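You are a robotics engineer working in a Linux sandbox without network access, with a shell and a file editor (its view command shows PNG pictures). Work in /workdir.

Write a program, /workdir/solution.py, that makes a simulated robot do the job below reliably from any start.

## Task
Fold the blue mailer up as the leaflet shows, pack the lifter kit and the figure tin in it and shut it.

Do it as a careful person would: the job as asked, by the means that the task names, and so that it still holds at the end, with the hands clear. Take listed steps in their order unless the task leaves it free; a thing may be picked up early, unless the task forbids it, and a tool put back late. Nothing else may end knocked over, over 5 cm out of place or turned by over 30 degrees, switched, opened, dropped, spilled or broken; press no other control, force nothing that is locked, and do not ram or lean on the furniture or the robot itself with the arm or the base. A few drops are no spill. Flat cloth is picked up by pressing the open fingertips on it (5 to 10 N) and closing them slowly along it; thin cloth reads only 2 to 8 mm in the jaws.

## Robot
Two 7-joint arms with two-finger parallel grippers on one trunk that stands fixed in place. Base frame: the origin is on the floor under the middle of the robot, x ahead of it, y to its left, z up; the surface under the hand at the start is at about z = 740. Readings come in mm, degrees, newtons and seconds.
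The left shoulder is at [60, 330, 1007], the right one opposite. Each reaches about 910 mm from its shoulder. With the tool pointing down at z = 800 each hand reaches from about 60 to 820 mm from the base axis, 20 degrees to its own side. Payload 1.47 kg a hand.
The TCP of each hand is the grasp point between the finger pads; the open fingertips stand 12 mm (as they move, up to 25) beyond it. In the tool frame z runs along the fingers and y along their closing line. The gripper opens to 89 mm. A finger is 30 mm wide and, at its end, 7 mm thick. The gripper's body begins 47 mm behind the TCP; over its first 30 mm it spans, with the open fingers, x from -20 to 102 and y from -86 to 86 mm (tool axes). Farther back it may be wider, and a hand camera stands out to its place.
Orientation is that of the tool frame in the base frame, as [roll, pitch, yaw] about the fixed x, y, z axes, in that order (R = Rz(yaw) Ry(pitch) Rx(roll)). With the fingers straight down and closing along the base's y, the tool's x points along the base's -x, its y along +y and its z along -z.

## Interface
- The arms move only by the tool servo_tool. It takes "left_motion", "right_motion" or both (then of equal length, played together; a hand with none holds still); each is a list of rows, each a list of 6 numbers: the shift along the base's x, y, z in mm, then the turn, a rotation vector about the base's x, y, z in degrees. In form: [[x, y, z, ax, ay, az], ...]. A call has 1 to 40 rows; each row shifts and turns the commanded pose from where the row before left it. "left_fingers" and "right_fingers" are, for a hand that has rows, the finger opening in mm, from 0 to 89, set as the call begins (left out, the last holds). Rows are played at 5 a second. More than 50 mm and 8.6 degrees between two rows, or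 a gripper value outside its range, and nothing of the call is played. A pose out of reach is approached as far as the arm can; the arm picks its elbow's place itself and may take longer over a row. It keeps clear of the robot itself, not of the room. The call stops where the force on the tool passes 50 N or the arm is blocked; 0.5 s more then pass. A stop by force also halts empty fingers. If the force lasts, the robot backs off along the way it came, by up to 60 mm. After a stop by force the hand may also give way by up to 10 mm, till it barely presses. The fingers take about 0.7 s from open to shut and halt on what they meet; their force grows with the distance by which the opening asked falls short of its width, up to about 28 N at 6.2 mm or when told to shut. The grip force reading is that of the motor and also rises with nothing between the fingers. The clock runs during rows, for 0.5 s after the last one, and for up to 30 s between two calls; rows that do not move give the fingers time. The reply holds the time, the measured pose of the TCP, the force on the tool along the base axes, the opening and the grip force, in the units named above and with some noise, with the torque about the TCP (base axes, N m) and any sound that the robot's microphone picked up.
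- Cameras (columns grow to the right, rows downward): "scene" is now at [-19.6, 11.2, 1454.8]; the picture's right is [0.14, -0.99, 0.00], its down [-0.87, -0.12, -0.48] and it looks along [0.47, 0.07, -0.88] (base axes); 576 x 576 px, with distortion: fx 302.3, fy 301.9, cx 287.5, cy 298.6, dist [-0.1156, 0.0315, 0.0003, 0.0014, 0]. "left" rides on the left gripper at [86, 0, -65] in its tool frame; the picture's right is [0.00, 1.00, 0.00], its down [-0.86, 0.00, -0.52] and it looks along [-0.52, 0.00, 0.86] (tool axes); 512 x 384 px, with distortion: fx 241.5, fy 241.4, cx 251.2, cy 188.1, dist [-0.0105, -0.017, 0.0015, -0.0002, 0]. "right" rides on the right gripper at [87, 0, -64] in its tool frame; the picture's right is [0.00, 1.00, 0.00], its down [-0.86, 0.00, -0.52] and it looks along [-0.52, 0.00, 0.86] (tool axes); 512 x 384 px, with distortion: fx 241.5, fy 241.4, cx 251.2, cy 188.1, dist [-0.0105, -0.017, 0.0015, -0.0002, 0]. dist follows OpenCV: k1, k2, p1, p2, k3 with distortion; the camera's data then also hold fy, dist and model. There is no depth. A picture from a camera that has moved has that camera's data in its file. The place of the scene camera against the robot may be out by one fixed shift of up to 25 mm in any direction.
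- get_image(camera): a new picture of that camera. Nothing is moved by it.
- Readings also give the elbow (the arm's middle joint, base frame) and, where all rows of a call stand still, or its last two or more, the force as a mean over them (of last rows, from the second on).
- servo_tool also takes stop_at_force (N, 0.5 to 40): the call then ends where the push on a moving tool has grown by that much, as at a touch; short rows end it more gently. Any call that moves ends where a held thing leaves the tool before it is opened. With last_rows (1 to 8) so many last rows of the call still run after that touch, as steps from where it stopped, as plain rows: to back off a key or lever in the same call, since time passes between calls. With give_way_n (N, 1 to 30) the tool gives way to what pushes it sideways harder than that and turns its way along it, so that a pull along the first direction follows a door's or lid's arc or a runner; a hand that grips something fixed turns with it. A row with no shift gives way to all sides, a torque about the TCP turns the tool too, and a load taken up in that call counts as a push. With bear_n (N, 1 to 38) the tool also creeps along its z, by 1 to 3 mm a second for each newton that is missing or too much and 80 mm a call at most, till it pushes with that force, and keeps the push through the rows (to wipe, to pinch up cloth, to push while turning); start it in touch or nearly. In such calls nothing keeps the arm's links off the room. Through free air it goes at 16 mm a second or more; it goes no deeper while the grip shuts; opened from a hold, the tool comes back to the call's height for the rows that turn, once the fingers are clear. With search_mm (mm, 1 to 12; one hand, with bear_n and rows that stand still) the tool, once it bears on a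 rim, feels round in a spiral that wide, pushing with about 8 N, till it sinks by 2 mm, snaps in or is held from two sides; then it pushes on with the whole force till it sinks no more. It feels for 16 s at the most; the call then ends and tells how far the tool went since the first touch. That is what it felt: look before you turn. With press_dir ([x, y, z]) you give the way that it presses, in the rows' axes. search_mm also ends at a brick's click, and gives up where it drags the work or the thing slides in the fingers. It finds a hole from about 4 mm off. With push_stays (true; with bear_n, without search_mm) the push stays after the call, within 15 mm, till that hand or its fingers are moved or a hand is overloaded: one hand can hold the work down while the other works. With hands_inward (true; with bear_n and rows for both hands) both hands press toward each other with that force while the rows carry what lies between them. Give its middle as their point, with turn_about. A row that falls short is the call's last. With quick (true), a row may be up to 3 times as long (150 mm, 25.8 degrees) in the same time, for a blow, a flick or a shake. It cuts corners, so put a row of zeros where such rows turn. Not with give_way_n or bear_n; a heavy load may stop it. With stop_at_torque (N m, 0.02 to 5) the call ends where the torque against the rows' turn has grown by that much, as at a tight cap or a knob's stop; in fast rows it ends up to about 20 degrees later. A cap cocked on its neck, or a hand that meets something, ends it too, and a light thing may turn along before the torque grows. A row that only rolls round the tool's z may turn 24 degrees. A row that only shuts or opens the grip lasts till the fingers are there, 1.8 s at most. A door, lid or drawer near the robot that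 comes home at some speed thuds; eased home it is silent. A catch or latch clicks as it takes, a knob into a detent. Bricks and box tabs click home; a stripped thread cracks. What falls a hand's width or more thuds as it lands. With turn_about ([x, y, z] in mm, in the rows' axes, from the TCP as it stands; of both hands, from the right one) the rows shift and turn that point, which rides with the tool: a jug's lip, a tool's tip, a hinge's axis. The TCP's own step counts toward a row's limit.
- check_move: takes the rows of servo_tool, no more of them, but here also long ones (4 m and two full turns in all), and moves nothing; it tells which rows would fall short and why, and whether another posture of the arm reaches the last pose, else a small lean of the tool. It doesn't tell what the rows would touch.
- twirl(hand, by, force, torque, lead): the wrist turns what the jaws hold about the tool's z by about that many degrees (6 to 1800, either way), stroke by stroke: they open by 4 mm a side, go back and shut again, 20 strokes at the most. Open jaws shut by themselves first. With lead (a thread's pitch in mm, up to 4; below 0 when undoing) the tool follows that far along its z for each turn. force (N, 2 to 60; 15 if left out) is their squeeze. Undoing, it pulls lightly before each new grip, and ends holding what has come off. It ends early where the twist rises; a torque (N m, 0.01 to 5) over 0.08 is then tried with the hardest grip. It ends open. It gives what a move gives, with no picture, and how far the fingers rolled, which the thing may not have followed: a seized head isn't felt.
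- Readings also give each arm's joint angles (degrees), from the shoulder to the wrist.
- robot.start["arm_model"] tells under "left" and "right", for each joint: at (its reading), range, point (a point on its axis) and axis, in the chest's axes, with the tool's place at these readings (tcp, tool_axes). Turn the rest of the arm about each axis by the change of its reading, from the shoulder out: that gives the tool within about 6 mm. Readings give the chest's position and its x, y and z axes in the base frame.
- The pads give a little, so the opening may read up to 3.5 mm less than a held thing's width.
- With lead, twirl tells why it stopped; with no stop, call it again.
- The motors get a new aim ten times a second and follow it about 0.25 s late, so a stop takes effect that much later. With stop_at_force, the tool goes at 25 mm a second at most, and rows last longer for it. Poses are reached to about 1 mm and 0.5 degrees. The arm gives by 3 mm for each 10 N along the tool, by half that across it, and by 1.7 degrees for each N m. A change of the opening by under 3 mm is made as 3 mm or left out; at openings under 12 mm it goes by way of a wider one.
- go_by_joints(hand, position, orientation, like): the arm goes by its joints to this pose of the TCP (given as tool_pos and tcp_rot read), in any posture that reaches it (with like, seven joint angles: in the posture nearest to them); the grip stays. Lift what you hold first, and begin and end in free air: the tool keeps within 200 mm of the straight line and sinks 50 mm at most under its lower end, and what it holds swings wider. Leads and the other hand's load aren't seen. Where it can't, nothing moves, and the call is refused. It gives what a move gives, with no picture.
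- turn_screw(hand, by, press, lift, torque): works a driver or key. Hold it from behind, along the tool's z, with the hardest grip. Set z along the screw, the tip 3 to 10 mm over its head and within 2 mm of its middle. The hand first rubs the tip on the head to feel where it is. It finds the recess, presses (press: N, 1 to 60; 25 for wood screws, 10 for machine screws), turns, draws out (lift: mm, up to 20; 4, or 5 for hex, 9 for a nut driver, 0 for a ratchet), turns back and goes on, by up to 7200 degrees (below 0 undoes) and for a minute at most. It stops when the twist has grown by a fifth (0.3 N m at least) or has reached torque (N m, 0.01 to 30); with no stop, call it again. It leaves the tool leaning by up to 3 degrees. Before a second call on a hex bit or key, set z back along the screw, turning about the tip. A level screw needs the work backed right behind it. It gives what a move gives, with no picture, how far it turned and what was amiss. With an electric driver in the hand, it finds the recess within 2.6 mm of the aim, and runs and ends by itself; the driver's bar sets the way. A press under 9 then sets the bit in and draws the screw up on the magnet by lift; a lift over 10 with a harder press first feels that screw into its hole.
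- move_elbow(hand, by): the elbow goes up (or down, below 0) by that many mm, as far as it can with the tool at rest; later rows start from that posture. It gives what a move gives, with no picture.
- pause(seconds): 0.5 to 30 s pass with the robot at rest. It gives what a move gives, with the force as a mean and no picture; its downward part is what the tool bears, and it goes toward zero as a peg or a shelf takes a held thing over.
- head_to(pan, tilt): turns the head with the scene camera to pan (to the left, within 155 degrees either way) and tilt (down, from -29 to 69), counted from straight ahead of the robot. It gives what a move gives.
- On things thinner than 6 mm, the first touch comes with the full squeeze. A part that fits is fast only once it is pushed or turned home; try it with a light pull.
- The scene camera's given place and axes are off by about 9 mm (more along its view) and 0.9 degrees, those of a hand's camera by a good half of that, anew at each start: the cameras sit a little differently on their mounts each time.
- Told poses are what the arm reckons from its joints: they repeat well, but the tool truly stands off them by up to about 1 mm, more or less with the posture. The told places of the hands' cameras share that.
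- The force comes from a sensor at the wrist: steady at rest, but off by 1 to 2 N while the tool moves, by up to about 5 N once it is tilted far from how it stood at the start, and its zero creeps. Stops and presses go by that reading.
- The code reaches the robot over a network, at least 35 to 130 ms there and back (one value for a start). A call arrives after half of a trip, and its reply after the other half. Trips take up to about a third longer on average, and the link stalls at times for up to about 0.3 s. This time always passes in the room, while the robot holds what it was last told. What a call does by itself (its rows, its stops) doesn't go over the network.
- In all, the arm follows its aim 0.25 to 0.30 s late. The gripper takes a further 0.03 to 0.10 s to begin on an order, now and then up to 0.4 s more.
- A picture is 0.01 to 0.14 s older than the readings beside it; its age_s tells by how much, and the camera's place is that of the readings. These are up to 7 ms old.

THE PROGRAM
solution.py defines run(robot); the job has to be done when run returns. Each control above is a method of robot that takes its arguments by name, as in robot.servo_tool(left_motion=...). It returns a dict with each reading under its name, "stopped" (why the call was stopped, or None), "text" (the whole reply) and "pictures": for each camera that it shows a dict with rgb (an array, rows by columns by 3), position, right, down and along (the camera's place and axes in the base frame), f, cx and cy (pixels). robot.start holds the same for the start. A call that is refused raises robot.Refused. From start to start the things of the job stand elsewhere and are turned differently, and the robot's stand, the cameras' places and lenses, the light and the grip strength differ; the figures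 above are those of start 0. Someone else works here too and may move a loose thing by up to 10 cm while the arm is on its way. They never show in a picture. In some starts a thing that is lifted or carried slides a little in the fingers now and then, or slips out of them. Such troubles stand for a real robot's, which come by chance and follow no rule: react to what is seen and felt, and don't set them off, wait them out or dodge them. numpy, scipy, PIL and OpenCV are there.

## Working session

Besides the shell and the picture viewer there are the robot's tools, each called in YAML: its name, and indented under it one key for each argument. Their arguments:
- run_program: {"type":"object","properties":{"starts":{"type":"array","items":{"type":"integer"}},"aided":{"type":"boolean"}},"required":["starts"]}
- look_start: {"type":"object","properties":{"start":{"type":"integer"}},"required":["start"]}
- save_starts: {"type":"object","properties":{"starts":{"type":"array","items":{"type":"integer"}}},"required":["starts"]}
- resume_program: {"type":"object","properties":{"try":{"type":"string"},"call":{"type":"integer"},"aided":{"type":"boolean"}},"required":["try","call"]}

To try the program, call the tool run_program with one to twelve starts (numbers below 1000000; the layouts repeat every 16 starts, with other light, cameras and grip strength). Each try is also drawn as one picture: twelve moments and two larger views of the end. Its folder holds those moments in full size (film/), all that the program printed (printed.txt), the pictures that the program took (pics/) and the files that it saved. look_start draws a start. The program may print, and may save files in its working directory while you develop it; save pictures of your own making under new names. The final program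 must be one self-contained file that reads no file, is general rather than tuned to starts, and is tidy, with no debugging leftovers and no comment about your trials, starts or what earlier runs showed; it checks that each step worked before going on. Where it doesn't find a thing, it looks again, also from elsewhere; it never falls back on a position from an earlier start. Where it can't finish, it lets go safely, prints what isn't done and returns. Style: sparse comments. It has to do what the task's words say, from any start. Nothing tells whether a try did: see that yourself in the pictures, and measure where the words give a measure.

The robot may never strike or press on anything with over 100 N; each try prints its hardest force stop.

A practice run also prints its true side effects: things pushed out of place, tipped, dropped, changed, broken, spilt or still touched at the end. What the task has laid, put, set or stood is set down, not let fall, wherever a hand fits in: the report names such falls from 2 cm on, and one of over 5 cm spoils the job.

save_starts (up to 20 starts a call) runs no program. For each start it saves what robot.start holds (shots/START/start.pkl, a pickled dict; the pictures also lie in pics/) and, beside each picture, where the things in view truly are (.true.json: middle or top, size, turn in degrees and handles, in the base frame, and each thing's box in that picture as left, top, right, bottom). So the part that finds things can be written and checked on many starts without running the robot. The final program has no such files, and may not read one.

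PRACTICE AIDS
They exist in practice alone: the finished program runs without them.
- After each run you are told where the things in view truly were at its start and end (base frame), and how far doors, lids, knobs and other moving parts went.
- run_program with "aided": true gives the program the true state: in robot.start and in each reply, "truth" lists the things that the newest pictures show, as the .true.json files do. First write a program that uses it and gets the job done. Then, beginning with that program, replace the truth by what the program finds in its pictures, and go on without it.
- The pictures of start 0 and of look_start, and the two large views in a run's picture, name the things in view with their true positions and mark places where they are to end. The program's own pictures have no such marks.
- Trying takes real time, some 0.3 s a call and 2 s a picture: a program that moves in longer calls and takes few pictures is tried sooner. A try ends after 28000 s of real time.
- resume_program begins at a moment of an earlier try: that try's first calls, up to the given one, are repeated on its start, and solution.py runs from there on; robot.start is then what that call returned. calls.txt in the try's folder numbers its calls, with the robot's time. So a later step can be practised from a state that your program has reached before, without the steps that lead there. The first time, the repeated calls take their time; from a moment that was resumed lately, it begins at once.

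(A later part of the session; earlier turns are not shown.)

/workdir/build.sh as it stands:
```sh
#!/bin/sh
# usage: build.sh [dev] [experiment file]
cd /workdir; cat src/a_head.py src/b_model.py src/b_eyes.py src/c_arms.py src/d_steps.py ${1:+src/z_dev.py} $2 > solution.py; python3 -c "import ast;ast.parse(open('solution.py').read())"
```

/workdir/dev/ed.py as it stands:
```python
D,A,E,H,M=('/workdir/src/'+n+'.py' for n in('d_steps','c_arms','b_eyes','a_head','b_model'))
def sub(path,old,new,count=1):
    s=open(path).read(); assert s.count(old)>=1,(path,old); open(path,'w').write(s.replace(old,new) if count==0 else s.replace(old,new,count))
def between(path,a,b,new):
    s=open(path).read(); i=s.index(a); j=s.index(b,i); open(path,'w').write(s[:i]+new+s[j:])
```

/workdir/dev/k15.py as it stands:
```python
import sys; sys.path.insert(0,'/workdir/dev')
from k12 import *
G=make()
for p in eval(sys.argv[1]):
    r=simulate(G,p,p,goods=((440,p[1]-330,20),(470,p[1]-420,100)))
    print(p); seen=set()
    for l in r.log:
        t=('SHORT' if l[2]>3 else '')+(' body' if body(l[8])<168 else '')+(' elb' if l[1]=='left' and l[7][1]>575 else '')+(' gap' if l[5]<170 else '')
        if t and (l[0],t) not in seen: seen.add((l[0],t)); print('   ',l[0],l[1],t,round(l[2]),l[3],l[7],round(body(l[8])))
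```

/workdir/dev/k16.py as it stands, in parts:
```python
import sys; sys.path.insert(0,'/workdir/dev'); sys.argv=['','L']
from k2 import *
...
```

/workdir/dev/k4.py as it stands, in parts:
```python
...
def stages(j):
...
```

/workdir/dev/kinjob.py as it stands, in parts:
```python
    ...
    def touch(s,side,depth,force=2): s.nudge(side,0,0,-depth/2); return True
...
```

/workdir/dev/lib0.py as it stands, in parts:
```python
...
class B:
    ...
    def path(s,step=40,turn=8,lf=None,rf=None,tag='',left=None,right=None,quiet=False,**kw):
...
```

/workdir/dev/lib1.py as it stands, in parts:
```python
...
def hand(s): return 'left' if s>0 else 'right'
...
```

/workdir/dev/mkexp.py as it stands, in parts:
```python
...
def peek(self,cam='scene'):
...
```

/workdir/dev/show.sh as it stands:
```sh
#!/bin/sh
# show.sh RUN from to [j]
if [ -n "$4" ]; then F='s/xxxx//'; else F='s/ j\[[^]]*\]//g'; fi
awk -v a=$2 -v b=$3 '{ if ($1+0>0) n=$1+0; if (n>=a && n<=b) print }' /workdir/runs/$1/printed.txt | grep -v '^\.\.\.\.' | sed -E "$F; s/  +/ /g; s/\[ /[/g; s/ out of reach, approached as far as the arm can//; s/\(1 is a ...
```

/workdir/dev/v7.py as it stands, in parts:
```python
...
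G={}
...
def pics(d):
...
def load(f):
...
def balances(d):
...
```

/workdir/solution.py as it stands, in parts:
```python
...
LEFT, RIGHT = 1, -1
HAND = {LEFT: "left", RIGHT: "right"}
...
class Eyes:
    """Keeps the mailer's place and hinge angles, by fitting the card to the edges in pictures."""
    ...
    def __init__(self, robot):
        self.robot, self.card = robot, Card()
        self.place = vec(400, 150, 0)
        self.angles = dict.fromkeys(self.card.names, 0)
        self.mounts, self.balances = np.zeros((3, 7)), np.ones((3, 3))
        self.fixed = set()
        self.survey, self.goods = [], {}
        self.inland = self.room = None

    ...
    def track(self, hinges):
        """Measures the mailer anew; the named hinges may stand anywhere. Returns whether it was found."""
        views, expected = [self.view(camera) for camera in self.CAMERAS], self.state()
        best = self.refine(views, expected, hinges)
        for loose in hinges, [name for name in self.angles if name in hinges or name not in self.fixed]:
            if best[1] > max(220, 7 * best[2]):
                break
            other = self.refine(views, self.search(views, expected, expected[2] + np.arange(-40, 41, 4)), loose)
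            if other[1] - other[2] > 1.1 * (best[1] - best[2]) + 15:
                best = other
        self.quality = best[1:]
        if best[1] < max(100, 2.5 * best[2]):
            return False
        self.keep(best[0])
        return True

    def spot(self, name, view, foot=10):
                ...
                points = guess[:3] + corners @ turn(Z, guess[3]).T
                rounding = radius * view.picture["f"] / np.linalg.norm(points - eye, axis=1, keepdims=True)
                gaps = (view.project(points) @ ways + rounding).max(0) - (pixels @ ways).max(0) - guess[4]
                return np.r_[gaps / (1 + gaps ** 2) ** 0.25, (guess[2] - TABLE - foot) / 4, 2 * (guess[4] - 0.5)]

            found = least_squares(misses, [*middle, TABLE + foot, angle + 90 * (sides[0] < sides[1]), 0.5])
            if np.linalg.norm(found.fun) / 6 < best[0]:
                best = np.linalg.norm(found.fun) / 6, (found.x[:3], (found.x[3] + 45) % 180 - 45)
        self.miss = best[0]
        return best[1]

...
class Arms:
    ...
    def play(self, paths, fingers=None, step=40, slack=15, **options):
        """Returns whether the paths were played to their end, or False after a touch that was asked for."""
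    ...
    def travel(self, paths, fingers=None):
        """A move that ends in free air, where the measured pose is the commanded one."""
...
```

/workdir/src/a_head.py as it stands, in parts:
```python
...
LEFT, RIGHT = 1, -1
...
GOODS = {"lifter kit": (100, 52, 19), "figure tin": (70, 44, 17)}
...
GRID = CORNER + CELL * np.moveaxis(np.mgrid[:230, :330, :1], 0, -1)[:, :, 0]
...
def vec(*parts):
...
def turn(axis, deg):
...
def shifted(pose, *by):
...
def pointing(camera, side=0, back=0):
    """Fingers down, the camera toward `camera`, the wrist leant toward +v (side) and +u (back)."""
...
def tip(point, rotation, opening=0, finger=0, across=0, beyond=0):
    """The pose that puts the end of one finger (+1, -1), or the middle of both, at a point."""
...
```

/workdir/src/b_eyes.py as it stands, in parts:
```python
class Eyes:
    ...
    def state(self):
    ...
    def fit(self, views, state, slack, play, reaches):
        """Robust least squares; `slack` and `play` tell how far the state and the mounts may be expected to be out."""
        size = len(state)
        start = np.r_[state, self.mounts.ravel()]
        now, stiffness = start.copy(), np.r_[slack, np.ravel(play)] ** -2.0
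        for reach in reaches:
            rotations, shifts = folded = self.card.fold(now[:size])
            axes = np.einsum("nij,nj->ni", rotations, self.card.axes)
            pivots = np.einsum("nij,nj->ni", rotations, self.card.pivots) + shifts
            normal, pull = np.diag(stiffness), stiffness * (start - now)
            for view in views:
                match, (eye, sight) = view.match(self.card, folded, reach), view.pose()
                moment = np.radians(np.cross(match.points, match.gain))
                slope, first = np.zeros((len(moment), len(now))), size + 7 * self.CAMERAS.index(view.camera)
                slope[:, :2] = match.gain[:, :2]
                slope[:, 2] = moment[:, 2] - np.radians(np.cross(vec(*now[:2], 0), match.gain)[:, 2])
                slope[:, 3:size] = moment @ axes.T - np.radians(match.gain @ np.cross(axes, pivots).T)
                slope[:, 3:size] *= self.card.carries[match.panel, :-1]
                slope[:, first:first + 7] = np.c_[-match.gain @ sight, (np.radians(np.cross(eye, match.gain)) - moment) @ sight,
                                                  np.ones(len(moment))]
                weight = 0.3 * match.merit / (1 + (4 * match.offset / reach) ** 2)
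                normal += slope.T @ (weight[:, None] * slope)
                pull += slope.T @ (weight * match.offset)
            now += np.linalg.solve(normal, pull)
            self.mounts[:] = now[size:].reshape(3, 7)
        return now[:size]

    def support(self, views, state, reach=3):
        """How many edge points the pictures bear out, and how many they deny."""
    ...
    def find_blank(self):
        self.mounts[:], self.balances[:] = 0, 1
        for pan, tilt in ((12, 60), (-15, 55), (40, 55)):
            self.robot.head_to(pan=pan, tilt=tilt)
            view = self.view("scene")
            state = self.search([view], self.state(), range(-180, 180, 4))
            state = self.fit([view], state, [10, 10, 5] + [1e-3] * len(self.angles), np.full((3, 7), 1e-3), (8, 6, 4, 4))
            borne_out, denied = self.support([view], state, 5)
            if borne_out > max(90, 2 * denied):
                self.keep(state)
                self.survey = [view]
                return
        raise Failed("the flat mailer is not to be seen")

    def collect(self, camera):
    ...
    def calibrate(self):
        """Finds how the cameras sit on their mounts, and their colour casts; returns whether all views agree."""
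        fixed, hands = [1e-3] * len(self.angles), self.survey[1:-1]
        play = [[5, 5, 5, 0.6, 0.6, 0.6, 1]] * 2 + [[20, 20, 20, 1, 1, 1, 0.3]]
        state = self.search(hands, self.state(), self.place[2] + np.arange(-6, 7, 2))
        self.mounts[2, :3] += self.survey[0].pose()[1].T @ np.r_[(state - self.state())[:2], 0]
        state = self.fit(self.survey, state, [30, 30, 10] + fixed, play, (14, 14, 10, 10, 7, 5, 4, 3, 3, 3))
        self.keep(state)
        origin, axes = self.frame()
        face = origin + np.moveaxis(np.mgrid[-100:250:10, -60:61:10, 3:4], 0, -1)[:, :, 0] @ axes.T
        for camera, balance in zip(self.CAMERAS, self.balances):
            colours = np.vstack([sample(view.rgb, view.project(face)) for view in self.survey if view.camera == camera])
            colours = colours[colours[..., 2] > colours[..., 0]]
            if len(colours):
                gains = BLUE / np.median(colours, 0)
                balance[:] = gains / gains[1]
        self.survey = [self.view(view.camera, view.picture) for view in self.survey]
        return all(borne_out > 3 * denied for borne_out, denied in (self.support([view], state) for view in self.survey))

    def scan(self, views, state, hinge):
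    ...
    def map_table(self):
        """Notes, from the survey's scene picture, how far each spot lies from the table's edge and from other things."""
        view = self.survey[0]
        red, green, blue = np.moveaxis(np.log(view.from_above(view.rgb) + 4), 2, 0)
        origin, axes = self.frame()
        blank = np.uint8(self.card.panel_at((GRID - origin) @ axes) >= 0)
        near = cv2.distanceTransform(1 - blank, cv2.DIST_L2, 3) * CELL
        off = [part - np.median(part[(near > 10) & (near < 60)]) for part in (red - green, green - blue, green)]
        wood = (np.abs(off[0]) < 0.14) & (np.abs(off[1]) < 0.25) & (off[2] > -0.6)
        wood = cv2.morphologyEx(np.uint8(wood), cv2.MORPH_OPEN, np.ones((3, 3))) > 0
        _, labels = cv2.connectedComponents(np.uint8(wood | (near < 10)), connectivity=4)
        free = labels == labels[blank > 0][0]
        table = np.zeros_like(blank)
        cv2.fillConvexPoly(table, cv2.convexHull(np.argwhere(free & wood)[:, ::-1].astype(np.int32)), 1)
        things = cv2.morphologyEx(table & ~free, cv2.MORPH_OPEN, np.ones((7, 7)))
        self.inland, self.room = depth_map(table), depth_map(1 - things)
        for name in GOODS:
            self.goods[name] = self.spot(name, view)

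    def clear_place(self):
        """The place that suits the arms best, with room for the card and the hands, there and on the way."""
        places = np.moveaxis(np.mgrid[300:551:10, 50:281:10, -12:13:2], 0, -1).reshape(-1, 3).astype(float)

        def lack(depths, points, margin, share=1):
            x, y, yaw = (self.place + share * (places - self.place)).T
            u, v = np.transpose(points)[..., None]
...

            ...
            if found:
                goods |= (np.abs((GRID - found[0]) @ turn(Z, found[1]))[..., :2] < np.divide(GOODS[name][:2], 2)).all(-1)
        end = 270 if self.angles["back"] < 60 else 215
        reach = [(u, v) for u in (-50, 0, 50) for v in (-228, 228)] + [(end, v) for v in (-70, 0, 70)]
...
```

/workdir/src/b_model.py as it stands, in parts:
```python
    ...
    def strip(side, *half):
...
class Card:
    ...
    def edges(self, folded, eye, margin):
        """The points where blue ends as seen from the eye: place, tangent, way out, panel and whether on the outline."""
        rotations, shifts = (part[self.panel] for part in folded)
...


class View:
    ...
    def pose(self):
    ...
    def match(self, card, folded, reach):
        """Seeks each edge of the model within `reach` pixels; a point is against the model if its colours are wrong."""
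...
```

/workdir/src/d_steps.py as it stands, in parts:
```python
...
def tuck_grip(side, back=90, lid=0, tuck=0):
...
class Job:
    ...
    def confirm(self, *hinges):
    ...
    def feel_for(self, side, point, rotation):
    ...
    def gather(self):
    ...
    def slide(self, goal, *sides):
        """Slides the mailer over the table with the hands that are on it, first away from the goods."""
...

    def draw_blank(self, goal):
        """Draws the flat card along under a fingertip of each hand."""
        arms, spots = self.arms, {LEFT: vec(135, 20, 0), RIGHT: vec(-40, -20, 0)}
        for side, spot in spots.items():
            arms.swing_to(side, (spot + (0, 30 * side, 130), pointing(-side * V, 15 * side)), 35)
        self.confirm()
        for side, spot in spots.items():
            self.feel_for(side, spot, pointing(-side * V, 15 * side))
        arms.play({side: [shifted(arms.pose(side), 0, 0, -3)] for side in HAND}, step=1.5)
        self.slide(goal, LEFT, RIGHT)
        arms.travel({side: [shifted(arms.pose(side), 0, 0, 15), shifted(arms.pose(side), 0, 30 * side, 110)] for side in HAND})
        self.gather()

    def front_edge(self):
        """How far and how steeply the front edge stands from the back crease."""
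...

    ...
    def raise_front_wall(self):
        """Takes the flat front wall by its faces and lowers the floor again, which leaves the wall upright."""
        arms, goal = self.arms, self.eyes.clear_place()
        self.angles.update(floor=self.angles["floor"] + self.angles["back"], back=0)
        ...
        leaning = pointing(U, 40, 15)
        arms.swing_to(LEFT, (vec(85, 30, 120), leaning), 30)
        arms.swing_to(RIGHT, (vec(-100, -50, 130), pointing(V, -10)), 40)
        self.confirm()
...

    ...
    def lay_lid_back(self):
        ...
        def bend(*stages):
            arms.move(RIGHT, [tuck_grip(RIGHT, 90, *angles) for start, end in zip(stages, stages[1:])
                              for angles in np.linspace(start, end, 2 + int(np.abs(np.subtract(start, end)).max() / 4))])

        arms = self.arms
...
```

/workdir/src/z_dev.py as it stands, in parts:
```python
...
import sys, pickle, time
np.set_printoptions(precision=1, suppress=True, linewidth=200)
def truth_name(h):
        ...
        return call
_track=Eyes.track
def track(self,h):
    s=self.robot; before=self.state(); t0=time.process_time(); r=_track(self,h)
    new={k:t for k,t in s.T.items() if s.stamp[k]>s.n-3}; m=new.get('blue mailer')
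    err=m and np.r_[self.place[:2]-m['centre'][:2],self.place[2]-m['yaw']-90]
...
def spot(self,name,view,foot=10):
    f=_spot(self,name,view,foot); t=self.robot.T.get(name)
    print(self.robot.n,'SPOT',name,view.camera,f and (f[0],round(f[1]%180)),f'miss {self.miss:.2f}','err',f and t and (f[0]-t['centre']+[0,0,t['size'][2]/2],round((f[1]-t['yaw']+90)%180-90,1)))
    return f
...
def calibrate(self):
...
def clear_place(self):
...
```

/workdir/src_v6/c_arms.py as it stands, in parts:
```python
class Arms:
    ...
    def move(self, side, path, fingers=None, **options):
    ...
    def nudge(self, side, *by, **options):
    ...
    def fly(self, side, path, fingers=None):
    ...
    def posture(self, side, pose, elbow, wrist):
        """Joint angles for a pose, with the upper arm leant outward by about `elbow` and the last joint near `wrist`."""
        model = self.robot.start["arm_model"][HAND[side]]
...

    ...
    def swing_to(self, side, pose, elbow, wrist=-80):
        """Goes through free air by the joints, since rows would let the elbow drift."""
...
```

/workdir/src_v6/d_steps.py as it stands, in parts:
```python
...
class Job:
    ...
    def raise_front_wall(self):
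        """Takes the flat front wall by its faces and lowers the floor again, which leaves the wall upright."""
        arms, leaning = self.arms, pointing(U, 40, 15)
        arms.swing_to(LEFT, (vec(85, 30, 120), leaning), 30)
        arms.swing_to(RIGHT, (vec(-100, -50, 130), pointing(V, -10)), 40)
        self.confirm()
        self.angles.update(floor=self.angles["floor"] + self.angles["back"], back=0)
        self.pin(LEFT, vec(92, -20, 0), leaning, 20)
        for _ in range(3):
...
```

```bash
cd /workdir; dev/show.sh 064_start273 28 48
```

```text
28 draw_blank:840<_work:1365 go_by_joints left [-45 32 75 122 -21 51 -77] [215.0, 411.9, 1246.8] 
29 draw_blank:840<_work:1365 go_by_joints right [-30 16 92 139 -32 30 24] [155.9, -325.2, 1289.1] 
32 LOOK confirm:745<_work:1365 [334.5 107.3 -28.1] err [0.5 -0.7 -0.1] q [381 32] 0s
33 feel_for:761<_work:1365 l[134.2 25.8 34.4] e[-0.8 -0.5 -0.1] F[-0. 0.1 0.6] w0.0 
34 feel_for:762<_work:1365 l[134.2 25.9 30.2] e[-0. 0.1 11.8] F[-0. 0.2 1. ] w0.0 touch
35 feel_for:761<_work:1365 r[-40. -26.4 34.3] e[0. -0.1 -0.2] F[0.1 -0.3 0.1] w0.0 
36 feel_for:762<_work:1365 r[-40.2 -27. 30.1] e[-0.3 -0.6 11.8] F[0.2 -0.4 0.3] w0.0 touch
37 draw_blank:844<_work:1365 l[134.2 25.8 29.9] e[0. -0.1 2.7] F[-2.8 0.9 7.3] w0.0 r[-40.2 -27. 29.8] e[0. 0. 2.7] F[1. -3.1 7.3] w0.0 
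38 slide:833<_work:1365 l[116.3 121.8 30.3] e[1.5 -0. 3.1] F[1.8 -2. 5.5] w0.0 r[-11.1 -10. 30.2] e[-1.6 1.5 3.1] F[-1.6 0.2 5.6] w0.0 
39 draw_blank:846<_work:1365 l[114.7 151.6 137.1] e[-0.2 -0.2 -0.1] F[0.3 0.1 0. ] w0.0 r[-9.5 -41.2 137. ] e[-0. 0.3 -0.1] F[0.2 -0.1 0. ] w0.0 
40 rest:755<_work:1365 l[149.4 51.6 137.4] e[0.4 -0.1 0.3] F[0. 0. 0.3] w0.0 r[-55.2 -52.7 136.9] e[0. 0. -0.1] F[-0.1 -0.2 0. ] w0.0 
41 rest:757<_work:1365 go_by_joints left [-145 45 119 144 16 77 -107] [-68.0, 476.0, 1233.1] 
42 rest:757<_work:1365 go_by_joints right [-95 63 117 160 -12 28 -55] [86.2, -583.9, 1160.1] 
43 rest:758<_work:1365 l[-7.5 200.1 260.3] e[0.3 -0.1 -0.1] F[-0.4 -0.5 1.1] w88.8 r[-22. -199.4 260.2] e[0.5 -0.1 -0.6] F[-0. -0.1 0.1] w88.8 
46 LOOK gather:805<_work:1365 [361.2 127.7 -12.2] err [-0.8 0.7 -0.2] q [755 7] 0s
 TRUE [362.0, 127.0, 742.0] -102.0 tilt 0 {}
```

```bash
cd /workdir; cat > /tmp/x.py <<'EOF'
def work(self):
    arms=self.arms
    for opening,goal in((80,vec(345,130,-13)),(0,vec(350,140,2))):
        rot=pointing(V)
        arms.swing_to(RIGHT,(vec(0,-30,130),rot),35)
        self.confirm()
        arms.fly(RIGHT,[tip((0,0,30),rot,opening),tip((0,0,11),rot,opening)],opening)
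        arms.touch(RIGHT,16); arms.nudge(RIGHT,0,0,-4,step=1.5)
        self.slide(goal,RIGHT)
        arms.fly(RIGHT,[shifted(arms.pose(RIGHT),0,0,15),shifted(arms.pose(RIGHT),0,-30,110)])
        self.gather(); peek(self)
EOF
python3 dev/mkexp.py 062_start273 27 /tmp/x.py
```

```text
(no output)
```

resume_program:
  try: "062_start273"
  call: 27
  aided: true

```text
start 273: the program ran to its end; ended at 56 s after 8 calls; force stops 0; side effects: swap box is still touched; picture: runs/065_start273/film.png
truly, at the start (base frame, mm): blue mailer middle [334.0, 108.0, 741.0], turned -118.0 degrees; lifter kit middle [430.0, -341.0, 759.0], turned -107.0 degrees; blue mailer inside top [338.0, 106.0, 743.0], turned -118.0 degrees; figure tin middle [336.0, -307.0, 758.0], turned -114.0 degrees; blue mailer left lid wing middle [526.0, 118.0, 741.0], turned to 0.0 degrees (shut 90.0, open 0.0); blue mailer left back ear middle [457.0, 164.0, 741.0], turned to 0.0 degrees (shut 90.0, open 0.0); blue mailer lid middle [479.0, 30.0, 741.0], turned to -0.0 degrees (shut 90.0, open 0.0); blue mailer back wall middle [407.0, 68.0, 741.0], turned to -0.0 degrees (shut 90.0, open 0.0); blue mailer tuck flap middle [547.0, -7.0, 741.0], turned to -0.0 degrees (shut 90.0, open 0.0); blue mailer left outer wall middle [391.0, 213.0, 741.0], turned to -0.0 degrees (shut 90.0, open 0.0); blue mailer left wall top middle [408.0, 244.0, 741.0], turned to -0.0 degrees (shut 90.0, open 0.0); blue mailer right lid wing middle [431.0, -58.0, 741.0], turned to 0.0 degrees (shut 90.0, open 0.0); blue mailer left inner wall middle [424.0, 274.0, 741.0], turned to -0.0 degrees (shut 90.0, open 0.0); blue mailer right back ear middle [355.0, -26.0, 741.0], turned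 to 0.0 degrees (shut 90.0, open 0.0); swap goods board middle [383.0, -324.0, 745.0], turned -110.0 degrees; blue mailer left front ear middle [313.0, 241.0, 741.0], turned to -0.0 degrees (shut 90.0, open 0.0)
truly, at the end (base frame, mm): blue mailer middle [342.0, 123.0, 742.0], turned -118.0 degrees; lifter kit middle [430.0, -341.0, 759.0], turned -107.0 degrees; blue mailer inside top [345.0, 121.0, 743.0], turned -118.0 degrees; figure tin middle [336.0, -307.0, 758.0], turned -114.0 degrees; blue mailer front wall middle [269.0, 162.0, 742.0], turned to 0.0 degrees (shut 90.0, open 0.0); blue mailer back wall middle [415.0, 83.0, 742.0], turned to -0.0 degrees (shut 90.0, open 0.0); blue mailer left outer wall middle [399.0, 228.0, 742.0], turned to 0.0 degrees (shut 90.0, open 0.0); blue mailer right outer wall middle [285.0, 17.0, 742.0], turned to 0.0 degrees (shut 90.0, open 0.0); blue mailer left front ear middle [321.0, 256.0, 742.0], turned to 0.0 degrees (shut 90.0, open 0.0); blue mailer left back ear middle [465.0, 179.0, 742.0], turned to 0.0 degrees (shut 90.0, open 0.0); blue mailer right front ear middle [219.0, 67.0, 742.0], turned to 0.0 degrees (shut 90.0, open 0.0); blue mailer right back ear middle [362.0, -10.0, 742.0], turned to 0.0 degrees (shut 90.0, open 0.0); blue mailer left wall top middle [416.0, 259.0, 742.0], turned to -0.0 degrees (shut 90.0, open 0.0); blue mailer right wall top middle [268.0, -13.0, 742.0], turned to -0.0 degrees (shut 90.0, open 0.0); blue mailer lid middle [486.0, 44.0, 742.0], turned to 0.0 degrees (shut 90.0, open 0.0); blue mailer left inner wall middle [432.0, 289.0, 742.0], turned to -0.0 degrees (shut 90.0, open 0.0)
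truly, parts that move: blue mailer left lid wing turns from 90 (shut) to 0 (open) degrees: 0 at the start, 0 to 0 on the way, 0 at the end; blue mailer left back ear turns from 90 (shut) to 0 (open) degrees: 0 at the start, 0 to 0 on the way, 0 at the end; blue mailer lid turns from 90 (shut) to 0 (open) degrees: -0 at the start, -0 to -0 on the way, 0 at the end; blue mailer back wall turns from 90 (shut) to 0 (open) degrees: -0 at the start, -0 to -0 on the way, -0 at the end; blue mailer tuck flap turns from 90 (shut) to 0 (open) degrees: -0 at the start, -0 to -0 on the way, -0 at the end; blue mailer left outer wall turns from 90 (shut) to 0 (open) degrees: -0 at the start, -0 to -0 on the way, 0 at the end; blue mailer left wall top turns from 90 (shut) to 0 (open) degrees: -0 at the start, -0 to -0 on the way, -0 at the end; blue mailer right lid wing turns from 90 (shut) to 0 (open) degrees: 0 at the start, 0 to 0 on the way, 0 at the end
28 _work:1374 go_by_joints right [ -1  20  62 121 -23  52  12] [185.0, -286.1, 1273.1] 
31 LOOK confirm:745<_work:1374 [333.8 107.7 -28.1] err [-0.2 -0.3 -0.1] q [516  19]   0s
32 _work:1374  r[-0.2 -0.3 26.6] e[-0.2 -0.3  0.1] F[ 0.  -0.2  0.2] w80.1 j[ 15  37  46 116 -38  44  22] 
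33 _work:1374  r[-0.1 -0.1 18.8] e[0.1 0.2 8.2] F[ 0.  -0.1  0.3] w80.1 j[ 15  38  45 115 -39  43  22] touch
34 _work:1374  r[-0.4  0.5 18.1] e[-0.3  0.6  3.3] F[ 0.2 -3.4  7.9] w81.2 j[ 16  38  45 115 -40  43  22] 
35 slide:833<_work:1374  r[-0.4 24.6 18.6] e[ 0.4 -0.2  3.8] F[ 1.  -0.2  1.7] w80.1 j[ 17  42  45 110 -41  46  13] !!stopped in row 9 (right hand): the held thing left the tool; the commanded pose is now the measured one
FAILED stopped in row 9 (right hand): the held thing left the tool; the commanded pose is now the measured one
........................................................................................................................................................................................................................................................................................................................................................................................................................................................................................................................................................................................................................................................................................................................................................................................................................................................................................................................................................................................................................................................................................................................................................................................................................................................................................................................................................................................................................................................................................................................................
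```

```bash
cd /workdir; dev/show.sh 065_start273 28 88 | grep -v rest:
```

```text
28 _work:1374 go_by_joints right [-1 20 62 121 -23 52 12] [185.0, -286.1, 1273.1] 
31 LOOK confirm:745<_work:1374 [333.8 107.7 -28.1] err [-0.2 -0.3 -0.1] q [516 19] 0s
32 _work:1374 r[-0.2 -0.3 26.6] e[-0.2 -0.3 0.1] F[0. -0.2 0.2] w80.1 
33 _work:1374 r[-0.1 -0.1 18.8] e[0.1 0.2 8.2] F[0. -0.1 0.3] w80.1 touch
34 _work:1374 r[-0.4 0.5 18.1] e[-0.3 0.6 3.3] F[0.2 -3.4 7.9] w81.2 
35 slide:833<_work:1374 r[-0.4 24.6 18.6] e[0.4 -0.2 3.8] F[1. -0.2 1.7] w80.1 !!stopped in row 9 (right hand): the held thing left the tool; the commanded pose is now the measured one
FAILED stopped in row 9 (right hand): the held thing left the tool; the commanded pose is now the measured one
```

```bash
cd /workdir; dev/show.sh 062_start276 48 85; for s in 273 274 277 280 282; do echo == $s; dev/show.sh 062_start$s 59 72 | grep -E 'pry|LOOK'; done
```

```text
48 reach_over_blank:834<fold_front_wall:917 go_by_joints left [-62 31 69 127 14 54 -7] [183.1, 455.0, 1246.8] 
49 reach_over_blank:835<fold_front_wall:917 go_by_joints right [-17 20 79 131 -24 38 -13] [181.9, -314.0, 1277.8] 
52 LOOK confirm:742<fold_front_wall:917 [385. 143.7 0.8] err [0. 0.7 -0.2] q [360 12] 0s
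53 feel_for:758<fold_front_wall:917 l[98.3 -5.5 28.1] e[-0. -0.6 -0.9] F[0.2 -0.2 0.5] w0.0 
54 feel_for:759<fold_front_wall:917 l[98.1 -5.5 26.7] e[-0.2 0. 14.6] F[-0.2 -0.4 1.4] w0.0 touch
55 pin:763<fold_front_wall:917 l[98.2 -5.3 25. ] e[0.1 0.2 -1.7] F[-2.4 1.6 9.8] w0.0 
58 LOOK confirm:742<fold_front_wall:917 [384.9 143.7 0.7] err [-0.1 0.7 -0.3] q [310 18] back*=-0/-0 0s
59 pry_front_edge:859<fold_front_wall:917 r[-98.8 -30.3 33.4] e[-0.3 -0.3 0.1] F[-0.4 0. 0.3] w0.0 
60 pry_front_edge:860<fold_front_wall:917 r[-98.3 -31.1 27.5] e[0.5 -0.8 6.1] F[-0.3 -0.5 0.5] w0.0 touch
61 pry_front_edge:862<fold_front_wall:917 r[-125.2 -29.9 28.7] e[-0.7 0.1 0.2] F[-0.4 -0.3 0.3] w0.0 
62 pry_front_edge:863<fold_front_wall:917 r[-124.8 -29.9 24.4] e[0.4 -0. 2.2] F[-0.3 -0.2 0.3] w0.0 touch
63 pry_front_edge:866<fold_front_wall:917 r[-118.3 -29.1 25. ] e[-1.5 0.8 0.6] F[-3.9 -2.2 6.1] w0.0 
64 pry_front_edge:870<fold_front_wall:917 r[-115.6 -28.3 27.1] e[-0.9 1.6 2.7] F[-3.3 -0.3 5. ] w0.0 
65 pry_front_edge:870<fold_front_wall:917 r[-114. -28.3 27.4] e[-1.3 1.7 3. ] F[-3.3 -0.3 5.7] w0.0 
66 pry_front_edge:870<fold_front_wall:917 r[-112.4 -27.9 27.1] e[-1.7 2. 2.7] F[-3.7 -0.7 5.9] w0.0 
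67 pry_front_edge:870<fold_front_wall:917 r[-111.5 -28. 27.2] e[-2.8 1.9 2.8] F[-5.3 -1.2 6.7] w0.0 
68 pry_front_edge:872<fold_front_wall:917 r[-71. -30.1 120.1] e[0.6 -0.2 0.4] F[-0.4 0. 0.4] w0.0 
69 pry_front_edge:874<fold_front_wall:917 r[-101.6 -30.9 119.6] e[0. -1. -0.1] F[-0.4 -0.2 0.5] w0.0 
72 LOOK confirm:742<fold_front_wall:917 [387. 142.8 0.8] err [0. 0.8 -0.2] q [324 13] floor*=0/nan front*=-0/-0 0s
73 pry_front_edge:859<fold_front_wall:917 r[-98.8 -29.8 33.4] e[-0.4 0.2 0.1] F[-0.5 0. 0.5] w0.0 
74 pry_front_edge:860<fold_front_wall:917 r[-97.9 -29.6 27.5] e[0.9 0.2 6.1] F[-0.5 -0.5 0.8] w0.0 touch
75 pry_front_edge:862<fold_front_wall:917 r[-125.1 -29.6 28.6] e[-0.7 0.4 0.1] F[-0.4 -0.5 0.3] w0.0 
76 pry_front_edge:863<fold_front_wall:917 r[-124.6 -29.6 24.4] e[0.5 -0. 2.3] F[-0.5 -0.5 0.6] w0.0 touch
77 pry_front_edge:866<fold_front_wall:917 r[-119.5 -29.8 24.6] e[-2.9 -0.2 0.2] F[-4.3 -0. 1. ] w0.0 
78 pry_front_edge:870<fold_front_wall:917 r[-119.1 -29.7 24.6] e[-4.5 -0.1 0.2] F[-6.7 -1.2 2.1] w0.0 
79 pry_front_edge:872<fold_front_wall:917 r[-83.9 -29.8 121.5] e[-6.5 -0.2 1.8] F[-10.4 -1.6 5.7] w0.0 
80 pry_front_edge:874<fold_front_wall:917 r[-108. -30.6 120.2] e[-0.6 -1. 0.5] F[-0.4 -0.2 0.3] w0.0 
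83 LOOK confirm:742<fold_front_wall:917 [389. 143. 0.9] err [-0. 1. -0.1] q [278 15] floor*=6/nan front*=-0/0 back=0/6 tilt=6 0s
84 lift_front_edge:887<fold_front_wall:917 r[-88.2 -33.6 36.9] e[-3.6 0.1 -1.4] F[-5.9 0.1 0.6] w61.1 
85 lift_front_edge:888<fold_front_wall:917 r[54.1 -31.7 167. ] e[0.9 -0.8 -0.5] F[-2.2 0. 0.3] w60.5 
== 273
59 pry_front_edge:859<fold_front_wall:917 r[-98.5 -30.7 32.7] e[-0.1 -0.7 -0.6] F[0.3 -0.2 0.2] w0.0 
60 pry_front_edge:860<fold_front_wall:917 r[-98.2 -30.2 27.3] e[0.4 0.4 6.6] F[0.1 -0.4 0.6] w0.0 touch
61 pry_front_edge:862<fold_front_wall:917 r[-125.5 -29.9 28.2] e[-1.1 0.1 -0.1] F[0.1 -0.2 0.1] w0.0 
62 pry_front_edge:863<fold_front_wall:917 r[-125.2 -29.3 24.3] e[0.3 0.5 2.6] F[0.1 -0.2 0.3] w0.0 touch
63 pry_front_edge:866<fold_front_wall:917 r[-118.3 -30. 24.6] e[-1.1 -0.6 0.3] F[-2.5 -0.4 0.2] w0.0 
64 pry_front_edge:870<fold_front_wall:917 r[-117.8 -30. 24.6] e[-2.6 -0.7 0.3] F[-3.9 -0.8 0.1] w0.0 
65 pry_front_edge:870<fold_front_wall:917 r[-116.7 -30.2 24.6] e[-3.5 -0.8 0.3] F[-5.1 -0.9 0.3] w0.0 
66 pry_front_edge:872<fold_front_wall:917 r[-82.2 -30.2 121.2] e[-6.2 -0.9 1.6] F[-8.8 -3. 4.7] w0.0 
67 pry_front_edge:874<fold_front_wall:917 r[-105.5 -30.2 119.6] e[0.5 -0.8 -0. ] F[0.4 -0.4 0. ] w0.0 
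70 LOOK confirm:742<fold_front_wall:917 [364.1 120.5 -18.6] err [0.1 0.5 0.4] q [282 27] floor*=6/nan front*=1/0 back=-1/6 tilt=6 0s
== 274
59 pry_front_edge:859<fold_front_wall:917 r[-98.2 -30.1 33.6] e[0.2 -0.1 0.3] F[-0. 0.1 0. ] w0.0 
60 pry_front_edge:860<fold_front_wall:917 r[-98.3 -30.5 27.6] e[-0.1 -0.4 6. ] F[0.1 0. 0.5] w0.0 touch
61 pry_front_edge:862<fold_front_wall:917 r[-124.6 -29.8 28.3] e[-0.2 0.2 -0.3] F[0.1 -0.1 -0.2] w0.0 
62 pry_front_edge:863<fold_front_wall:917 r[-125. -29.9 24.8] e[-0.4 -0. 3. ] F[-0.2 -0.1 0. ] w0.0 touch
63 pry_front_edge:866<fold_front_wall:917 r[-118.5 -30. 24.6] e[-1.5 -0.2 -0.2] F[-3.1 -0.5 0.5] w0.0 
64 pry_front_edge:870<fold_front_wall:917 r[-117.7 -29.9 24.5] e[-2.7 -0. -0.3] F[-4.5 -0.5 0.8] w0.0 
65 pry_front_edge:872<fold_front_wall:917 r[-83.8 -29. 121.4] e[-5.9 0.9 1.3] F[-8.9 -1.8 4.3] w0.0 
66 pry_front_edge:874<fold_front_wall:917 r[-106.7 -30.1 120.2] e[1.2 -0.2 0.1] F[-0.2 -0. 0. ] w0.0 
69 LOOK confirm:742<fold_front_wall:917 [410.8 201.9 -3.2] err [-0.2 -0.1 -0.2] q [290 13] floor*=6/nan front*=-0/0 back=0/6 tilt=6 0s
== 277
59 pry_front_edge:859<fold_front_wall:917 r[-99. -30.3 32.6] e[-0.6 -0.3 -0.7] F[0.1 -0.3 -0.1] w0.0 
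60 pry_front_edge:860<fold_front_wall:917 r[-98.8 -30.1 27.3] e[0.2 0.1 6.7] F[0. 0. -0.1] w0.0 touch
61 pry_front_edge:862<fold_front_wall:917 r[-125. -30.2 28.5] e[-0.6 -0.2 0.2] F[0.3 -0.1 0. ] w0.0 
62 pry_front_edge:863<fold_front_wall:917 r[-124.9 -30. 24.5] e[0.2 0.2 2.5] F[-0.1 0.1 0. ] w0.0 touch
63 pry_front_edge:866<fold_front_wall:917 r[-116.9 -30.6 24.3] e[-0.1 -0.6 -0.2] F[-2.7 -0.8 0.2] w0.0 
64 pry_front_edge:870<fold_front_wall:917 r[-116.3 -30.6 24.4] e[-1.5 -0.6 -0.1] F[-3.7 -0.8 0.5] w0.0 
65 pry_front_edge:870<fold_front_wall:917 r[-115.5 -30.2 24.2] e[-2.6 -0.3 -0.3] F[-5.1 -1.2 0.8] w0.0 
66 pry_front_edge:872<fold_front_wall:917 r[-81. -29.4 121.7] e[-5.3 0.6 1.9] F[-8.3 -1.9 3.9] w0.0 
67 pry_front_edge:874<fold_front_wall:917 r[-105.2 -30.7 119.3] e[0.5 -0.8 -0.5] F[-0.1 -0. -0.1] w0.0 
70 LOOK confirm:742<fold_front_wall:917 [487.6 171.7 -10. ] err [-0.4 -0.3 -0. ] q [268 43] floor*=5/nan front*=4/0 back=-0/6 tilt=6 5s
== 280
59 pry_front_edge:859<fold_front_wall:917 r[-97.9 -30.4 32.8] e[0.5 -0.4 -0.5] F[0.3 -0.1 0.1] w0.0 
60 pry_front_edge:860<fold_front_wall:917 r[-97.8 -29.9 27.3] e[0. 0.5 6.5] F[0.5 -0.2 0.6] w0.0 touch
61 pry_front_edge:862<fold_front_wall:917 r[-124.9 -30.6 28.5] e[-0.5 -0.6 0.2] F[0. 0. 0.1] w0.0 
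62 pry_front_edge:863<fold_front_wall:917 r[-124.8 -30.3 24.6] e[0.1 0.3 2.6] F[0.4 0. 0.3] w0.0 touch
63 pry_front_edge:866<fold_front_wall:917 r[-118.4 -30.6 24.7] e[-1.6 -0.3 0.1] F[-2.9 -0.5 0.1] w0.0 
64 pry_front_edge:870<fold_front_wall:917 r[-117.4 -30.9 24.8] e[-2.5 -0.5 0.2] F[-4.3 -0.1 0.3] w0.0 
65 pry_front_edge:872<fold_front_wall:917 r[-83.6 -30.4 121.3] e[-6. -0. 1.4] F[-8.6 -2.5 4.4] w0.0 
66 pry_front_edge:874<fold_front_wall:917 r[-106.9 -30.7 119.9] e[0.8 -0.4 -0. ] F[0.3 -0.1 0. ] w0.0 
69 LOOK confirm:742<fold_front_wall:917 [395.8 100.6 -18.7] err [-0.2 0.6 0.3] q [278 22] floor*=6/nan front*=1/0 back=-0/6 tilt=6 0s
== 282
59 pry_front_edge:859<fold_front_wall:917 r[-100. -30.5 32.9] e[-1.6 -0.5 -0.4] F[-0.4 0. 0.1] w0.0 
60 pry_front_edge:860<fold_front_wall:917 r[-99.4 -30.1 27.4] e[0.6 0.4 6.5] F[0.4 0. 0.4] w0.0 touch
61 pry_front_edge:862<fold_front_wall:917 r[-124.7 -29.8 29. ] e[-0.2 0.2 0.6] F[0. -0.1 0.1] w0.0 
62 pry_front_edge:863<fold_front_wall:917 r[-124.2 -30.4 24.4] e[0.5 -0.6 1.9] F[0.2 0.1 0. ] w0.0 touch
63 pry_front_edge:866<fold_front_wall:917 r[-117.9 -30.9 24.7] e[-1.8 -0.5 0.3] F[-2.9 -0.3 -0.3] w0.0 
64 pry_front_edge:870<fold_front_wall:917 r[-117.6 -30.8 24.5] e[-3.4 -0.4 0.1] F[-3.8 -0.4 0. ] w0.0 
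65 pry_front_edge:870<fold_front_wall:917 r[-115.9 -31.2 24.8] e[-3.7 -0.8 0.4] F[-5.1 -0.4 -0.3] w0.0 
66 pry_front_edge:872<fold_front_wall:917 r[-82.2 -31.3 122.2] e[-7.2 -0.8 2.5] F[-7.8 -1.9 3.8] w0.0 
67 pry_front_edge:874<fold_front_wall:917 r[-105.5 -30.4 119.8] e[-0.5 -0. 0.1] F[-0.1 -0.3 0.1] w0.0 
70 LOOK confirm:742<fold_front_wall:917 [360.6 172.4 -29.3] err [-0.4 0.4 -0.3] q [244 17] floor*=6/nan front*=0/0 back=-0/6 tilt=6 0s
```

```bash
cd /workdir; cat > /tmp/p.py <<'EOF'
import sys; sys.path.insert(0,'/workdir/dev')
from ed import *
between(D,'    def draw_blank(','    def front_edge(','''    def draw_blank(self, goal):
        """Draws the flat card along under a fingertip of each hand. It follows them only in part."""
        arms, spots = self.arms, {LEFT: vec(135, 20, 0), RIGHT: vec(-40, -20, 0)}
        for side, spot in spots.items():
            arms.swing_to(side, (spot + (0, 30 * side, 130), pointing(-side * V, 15 * side)), 35)
        self.confirm()
        for side, spot in spots.items():
            self.feel_for(side, spot, pointing(-side * V, 15 * side))
        arms.play({side: [shifted(arms.pose(side), 0, 0, -3)] for side in HAND}, step=1.5)
        self.slide(goal, LEFT, RIGHT)
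        arms.travel({side: [shifted(arms.pose(side), 0, 0, up) for up in (15, 110)] for side in HAND})
        self.gather()

''')
between(D,'''        arms, goal = self.arms, self.eyes.clear_place()''','''        arms.swing_to(LEFT, (vec(85, 30, 120), leaning), 30)''','''        arms, leaning = self.arms, pointing(U, 40, 15)
        for _ in range(3):
            goal = self.eyes.clear_place()
            if self.front_edge()[1] + self.angles["back"] < 4 and (abs(goal - self.eyes.place) > (20, 30, 12)).any():
                self.draw_blank(goal)
''')
sub(E,'''        self.quality = best[1:]
''','')
sub(E,'''        self.miss = best[0]
''','')
sub(E,'self.place = vec(400, 150, 0)','self.place = np.zeros(3)')
Z='/workdir/src/z_dev.py'
sub(Z,"_track=Eyes.track\n","""_refine=Eyes.refine
def refine(self,*a):
    r=_refine(self,*a); self.tried.append(r[1:]); return r
Eyes.refine=refine
_track=Eyes.track
""")
sub(Z,"r=_track(self,h)\n","self.tried=[]; r=_track(self,h); self.quality=np.ravel(self.tried)\n")
sub(Z,"f'miss {self.miss:.2f}',","")
sub('/workdir/dev/v7.py',"np.set_printoptions","G['Eyes'].miss=0\nnp.set_printoptions")
EOF
python3 /tmp/p.py; ./build.sh; awk 'length>120 {print FILENAME":"FNR": "length}' src/[a-d]*.py; sed -n '/def raise_front_wall/,/def fold_front_wall/p' src/d_steps.py; python3 -m pyflakes solution.py 2>&1 | head
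```

```text
src/b_eyes.py:47: 128
src/b_eyes.py:87: 121
src/b_eyes.py:115: 121
src/b_eyes.py:197: 121
src/b_eyes.py:228: 121
src/b_model.py:78: 121
src/c_arms.py:88: 121
src/d_steps.py:442: 121
    def raise_front_wall(self):
        """Takes the flat front wall by its faces and lowers the floor again, which leaves the wall upright."""
        arms, leaning = self.arms, pointing(U, 40, 15)
        for _ in range(3):
            goal = self.eyes.clear_place()
            if self.front_edge()[1] + self.angles["back"] < 4 and (abs(goal - self.eyes.place) > (20, 30, 12)).any():
                self.draw_blank(goal)
        arms.swing_to(LEFT, (vec(85, 30, 120), leaning), 30)
        arms.swing_to(RIGHT, (vec(-100, -50, 130), pointing(V, -10)), 40)
        self.confirm()
        self.angles.update(floor=self.angles["floor"] + self.angles["back"], back=0)
        self.pin(LEFT, vec(92, -20, 0), leaning, 20)
        for _ in range(3):
            if self.front_edge()[1] < 4:
                self.pry_front_edge()
                self.confirm("floor", "front")
        require(self.front_edge()[1] >= 4, "the front edge does not come up")
        self.lift_front_edge()
        arms.move(RIGHT, [floor_grip(a) for a in sweep(80, 96, 4)])
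        arms.wait(4)
        arms.move(RIGHT, [floor_grip(a) for a in sweep(96, 50, 4)])
        self.rest({LEFT: [shifted(arms.pose(LEFT), 0, 20, 40), (vec(85, 170, 190), pointing(U, 40))]})
        arms.move(RIGHT, [floor_grip(a) for a in sweep(50, 0, 5)])
        self.angles.update(floor=0, front=90, back=44)

    def fold_front_wall(self):
python3.13: No module named pyflakes
```

```bash
cd /workdir; cat > /tmp/p.py <<'EOF'
import sys; sys.path.insert(0,'/workdir/dev')
from ed import *
sub(E,'''                slope[:, first:first + 7] = np.c_[-match.gain @ sight, (np.radians(np.cross(eye, match.gain)) - moment) @ sight,
                                                  np.ones(len(moment))]
''','''                about_eye = np.radians(np.cross(eye, match.gain)) - moment
                slope[:, first:first + 7] = np.c_[-match.gain @ sight, about_eye @ sight, np.ones(len(moment))]
''')
sub(E,'''        self.mounts[:], self.balances[:] = 0, 1
''','''        self.mounts[:], self.balances[:] = 0, 1
        flat, still = [10, 10, 5] + [1e-3] * len(self.angles), np.full((3, 7), 1e-3)
''')
sub(E,"self.fit([view], state, [10, 10, 5] + [1e-3] * len(self.angles), np.full((3, 7), 1e-3), (8, 6, 4, 4))","self.fit([view], state, flat, still, (8, 6, 4, 4))")
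sub(E,'''        return all(borne_out > 3 * denied for borne_out, denied in (self.support([view], state) for view in self.survey))
''','''        supports = [self.support([view], state) for view in self.survey]
        return all(borne_out > 3 * denied for borne_out, denied in supports)
''')
sub(E,"Notes, from the survey's scene picture, how far each spot lies from the table's edge and from other things.","Notes how far each spot lies from the table's edge and from other things, and where the goods are.")
sub(E,'''                goods |= (np.abs((GRID - found[0]) @ turn(Z, found[1]))[..., :2] < np.divide(GOODS[name][:2], 2)).all(-1)
''','''                within = (GRID - found[0]) @ turn(Z, found[1])
                goods |= (2 * np.abs(within[..., :2]) < GOODS[name][:2]).all(-1)
''')
sub(M,"The points where blue ends as seen from the eye: place, tangent, way out, panel and whether on the outline.","The points where blue ends, seen from the eye: place, tangent, way out, panel, whether on the outline.")
sub(A,"Joint angles for a pose, with the upper arm leant outward by about `elbow` and the last joint near `wrist`.","Joint angles for a pose, with the upper arm leant out by about `elbow` and the last joint near `wrist`.")
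sub(D,'''            arms.move(RIGHT, [tuck_grip(RIGHT, 90, *angles) for start, end in zip(stages, stages[1:])
                              for angles in np.linspace(start, end, 2 + int(np.abs(np.subtract(start, end)).max() / 4))])
''','''            legs = [np.linspace(start, end, 2 + int(np.abs(np.subtract(start, end)).max() / 4))
                    for start, end in zip(stages, stages[1:])]
            arms.move(RIGHT, [tuck_grip(RIGHT, 90, *angles) for angles in np.vstack(legs)])
''')
EOF
python3 /tmp/p.py; ./build.sh dev; awk 'length>120 {print FILENAME":"FNR": "length}' src/[a-d]*.py; export OMP_NUM_THREADS=1; python3 dev/k15.py "[(410,140,2)]"; python3 /tmp/m.py | sort -n | grep -v room | head -4
cat > /tmp/c.py <<'EOF'
import sys; sys.path.insert(0,'/workdir/dev')
from v7 import *
import time
# replay find_blank + calibrate offline
class R:
    def __init__(s,d): s.P=list(pics(d)); s.i=0
    def head_to(s,**k): pass
    def get_image(s,camera):
        r,f=s.P[s.i]; s.i+=1; assert r['cam']==camera; return {'pictures':{camera:load(f)}}
for d in sys.argv[1:]:
    e=G['Eyes'](R(d)); e.find_blank()
    for c in ['left']*3+['right']*3+['scene']: e.collect(c)
    ok=e.calibrate(); e.map_table(); print(d[-3:],ok,e.place,e.balances.round(2).tolist(),[tuple(int(x) for x in e.support([v],e.state())) for v in e.survey],[g and g[0] for g in e.goods.values()])
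    print('   ',[l for l in open(d+'/printed.txt') if l.startswith('CALIB')][0].split('}')[-1].strip(), e.track([]), e.place)
EOF
python3 /tmp/c.py runs/062*
```

```text
(410, 140, 2)
0 059_start256 [329. 153.  27.] [370. 210.   0.] inland pry 48.0 -> 64.0 floor 100.0
1 065_start273 [334. 108. -28.] [360. 130.   2.] inland pry 28.0 -> 56.0 floor 100.0
2 062_start274 [335. 180. -16.] [420. 210.   4.] inland pry -16.0 -> 80.0 floor 72.0
3 059_start259 [330.  94.   7.] [370. 130.   2.] inland pry 28.0 -> 64.0 floor 100.0
273 True [334.2 107.6 -28.1] [[1.03, 1.0, 1.01], [1.22, 1.0, 0.9], [1.0, 1.0, 0.98]] [(251, 3), (204, 9), (185, 21), (234, 16), (220, 6), (208, 20), (199, 15), (253, 3)] [array([ 432.8, -340. ,  750.3]), array([ 338.8, -307.5,  749.8])]
    [(252, 3), (204, 9), (185, 20), (234, 12), (225, 6), (209, 14), (198, 8), (253, 3)] True [334.2 107.7 -28. ]
274 True [335.6 180.1 -16.2] [[0.98, 1.0, 1.02], [1.01, 1.0, 0.99], [0.97, 1.0, 0.99]] [(220, 5), (185, 12), (164, 12), (196, 15), (216, 11), (176, 17), (186, 15), (220, 5)] [array([ 397.2, -106.6,  749.7]), array([ 388.8, -206.2,  749.3])]
    [(220, 5), (184, 14), (163, 14), (196, 19), (218, 10), (177, 17), (189, 13), (219, 4)] True [335.4 180.1 -16.2]
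276 True [302.8  74.1   3. ] [[1.07, 1.0, 0.97], [1.08, 1.0, 0.99], [1.09, 1.0, 0.93]] [(241, 3), (229, 8), (167, 22), (204, 18), (218, 11), (158, 25), (206, 20), (241, 3)] [array([ 377.7, -351.2,  749.9]), array([ 401.4, -253.9,  749.5])]
    [(246, 4), (233, 8), (167, 18), (204, 9), (220, 9), (159, 23), (207, 13), (246, 4)] True [302.9  73.8   3.1]
277 True [507.6 207.  -19.5] [[0.93, 1.0, 1.04], [0.99, 1.0, 1.01], [1.01, 1.0, 0.99]] [(251, 5), (213, 11), (194, 17), (240, 9), (228, 5), (149, 11), (218, 14), (251, 5)] [array([ 549.4, -244.7,  749.9]), array([ 480.9, -174. ,  749.4])]
    [(252, 5), (207, 13), (193, 19), (240, 18), (228, 4), (148, 12), (218, 16), (252, 5)] True [507.  206.6 -19.4]
280 True [370.   71.8 -25.5] [[1.03, 1.0, 0.96], [1.02, 1.0, 0.94], [1.01, 1.0, 0.95]] [(252, 3), (214, 6), (188, 15), (226, 9), (244, 6), (198, 16), (224, 17), (253, 3)] [array([ 435.5, -286.5,  750.3]), array([ 533.4, -312.9,  749.6])]
    [(257, 3), (215, 6), (191, 12), (227, 6), (246, 5), (198, 15), (224, 7), (256, 3)] True [369.5  72.  -25.5]
282 True [356.8 178.8 -34.4] [[1.03, 1.0, 1.01], [0.99, 1.0, 1.01], [1.03, 1.0, 1.01]] [(260, 4), (204, 7), (189, 17), (231, 16), (227, 5), (237, 15), (199, 14), (258, 4)] [array([ 467. , -131.5,  750.2]), array([ 481.6, -231.3,  749.6])]
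    [(260, 4), (203, 7), (189, 16), (231, 13), (227, 5), (235, 17), (199, 14), (258, 4)] True [356.5 178.8 -34.4]
```

```bash
cd /workdir; cp -r src src_v7; ./build.sh dev
```

```text
(no output)
```

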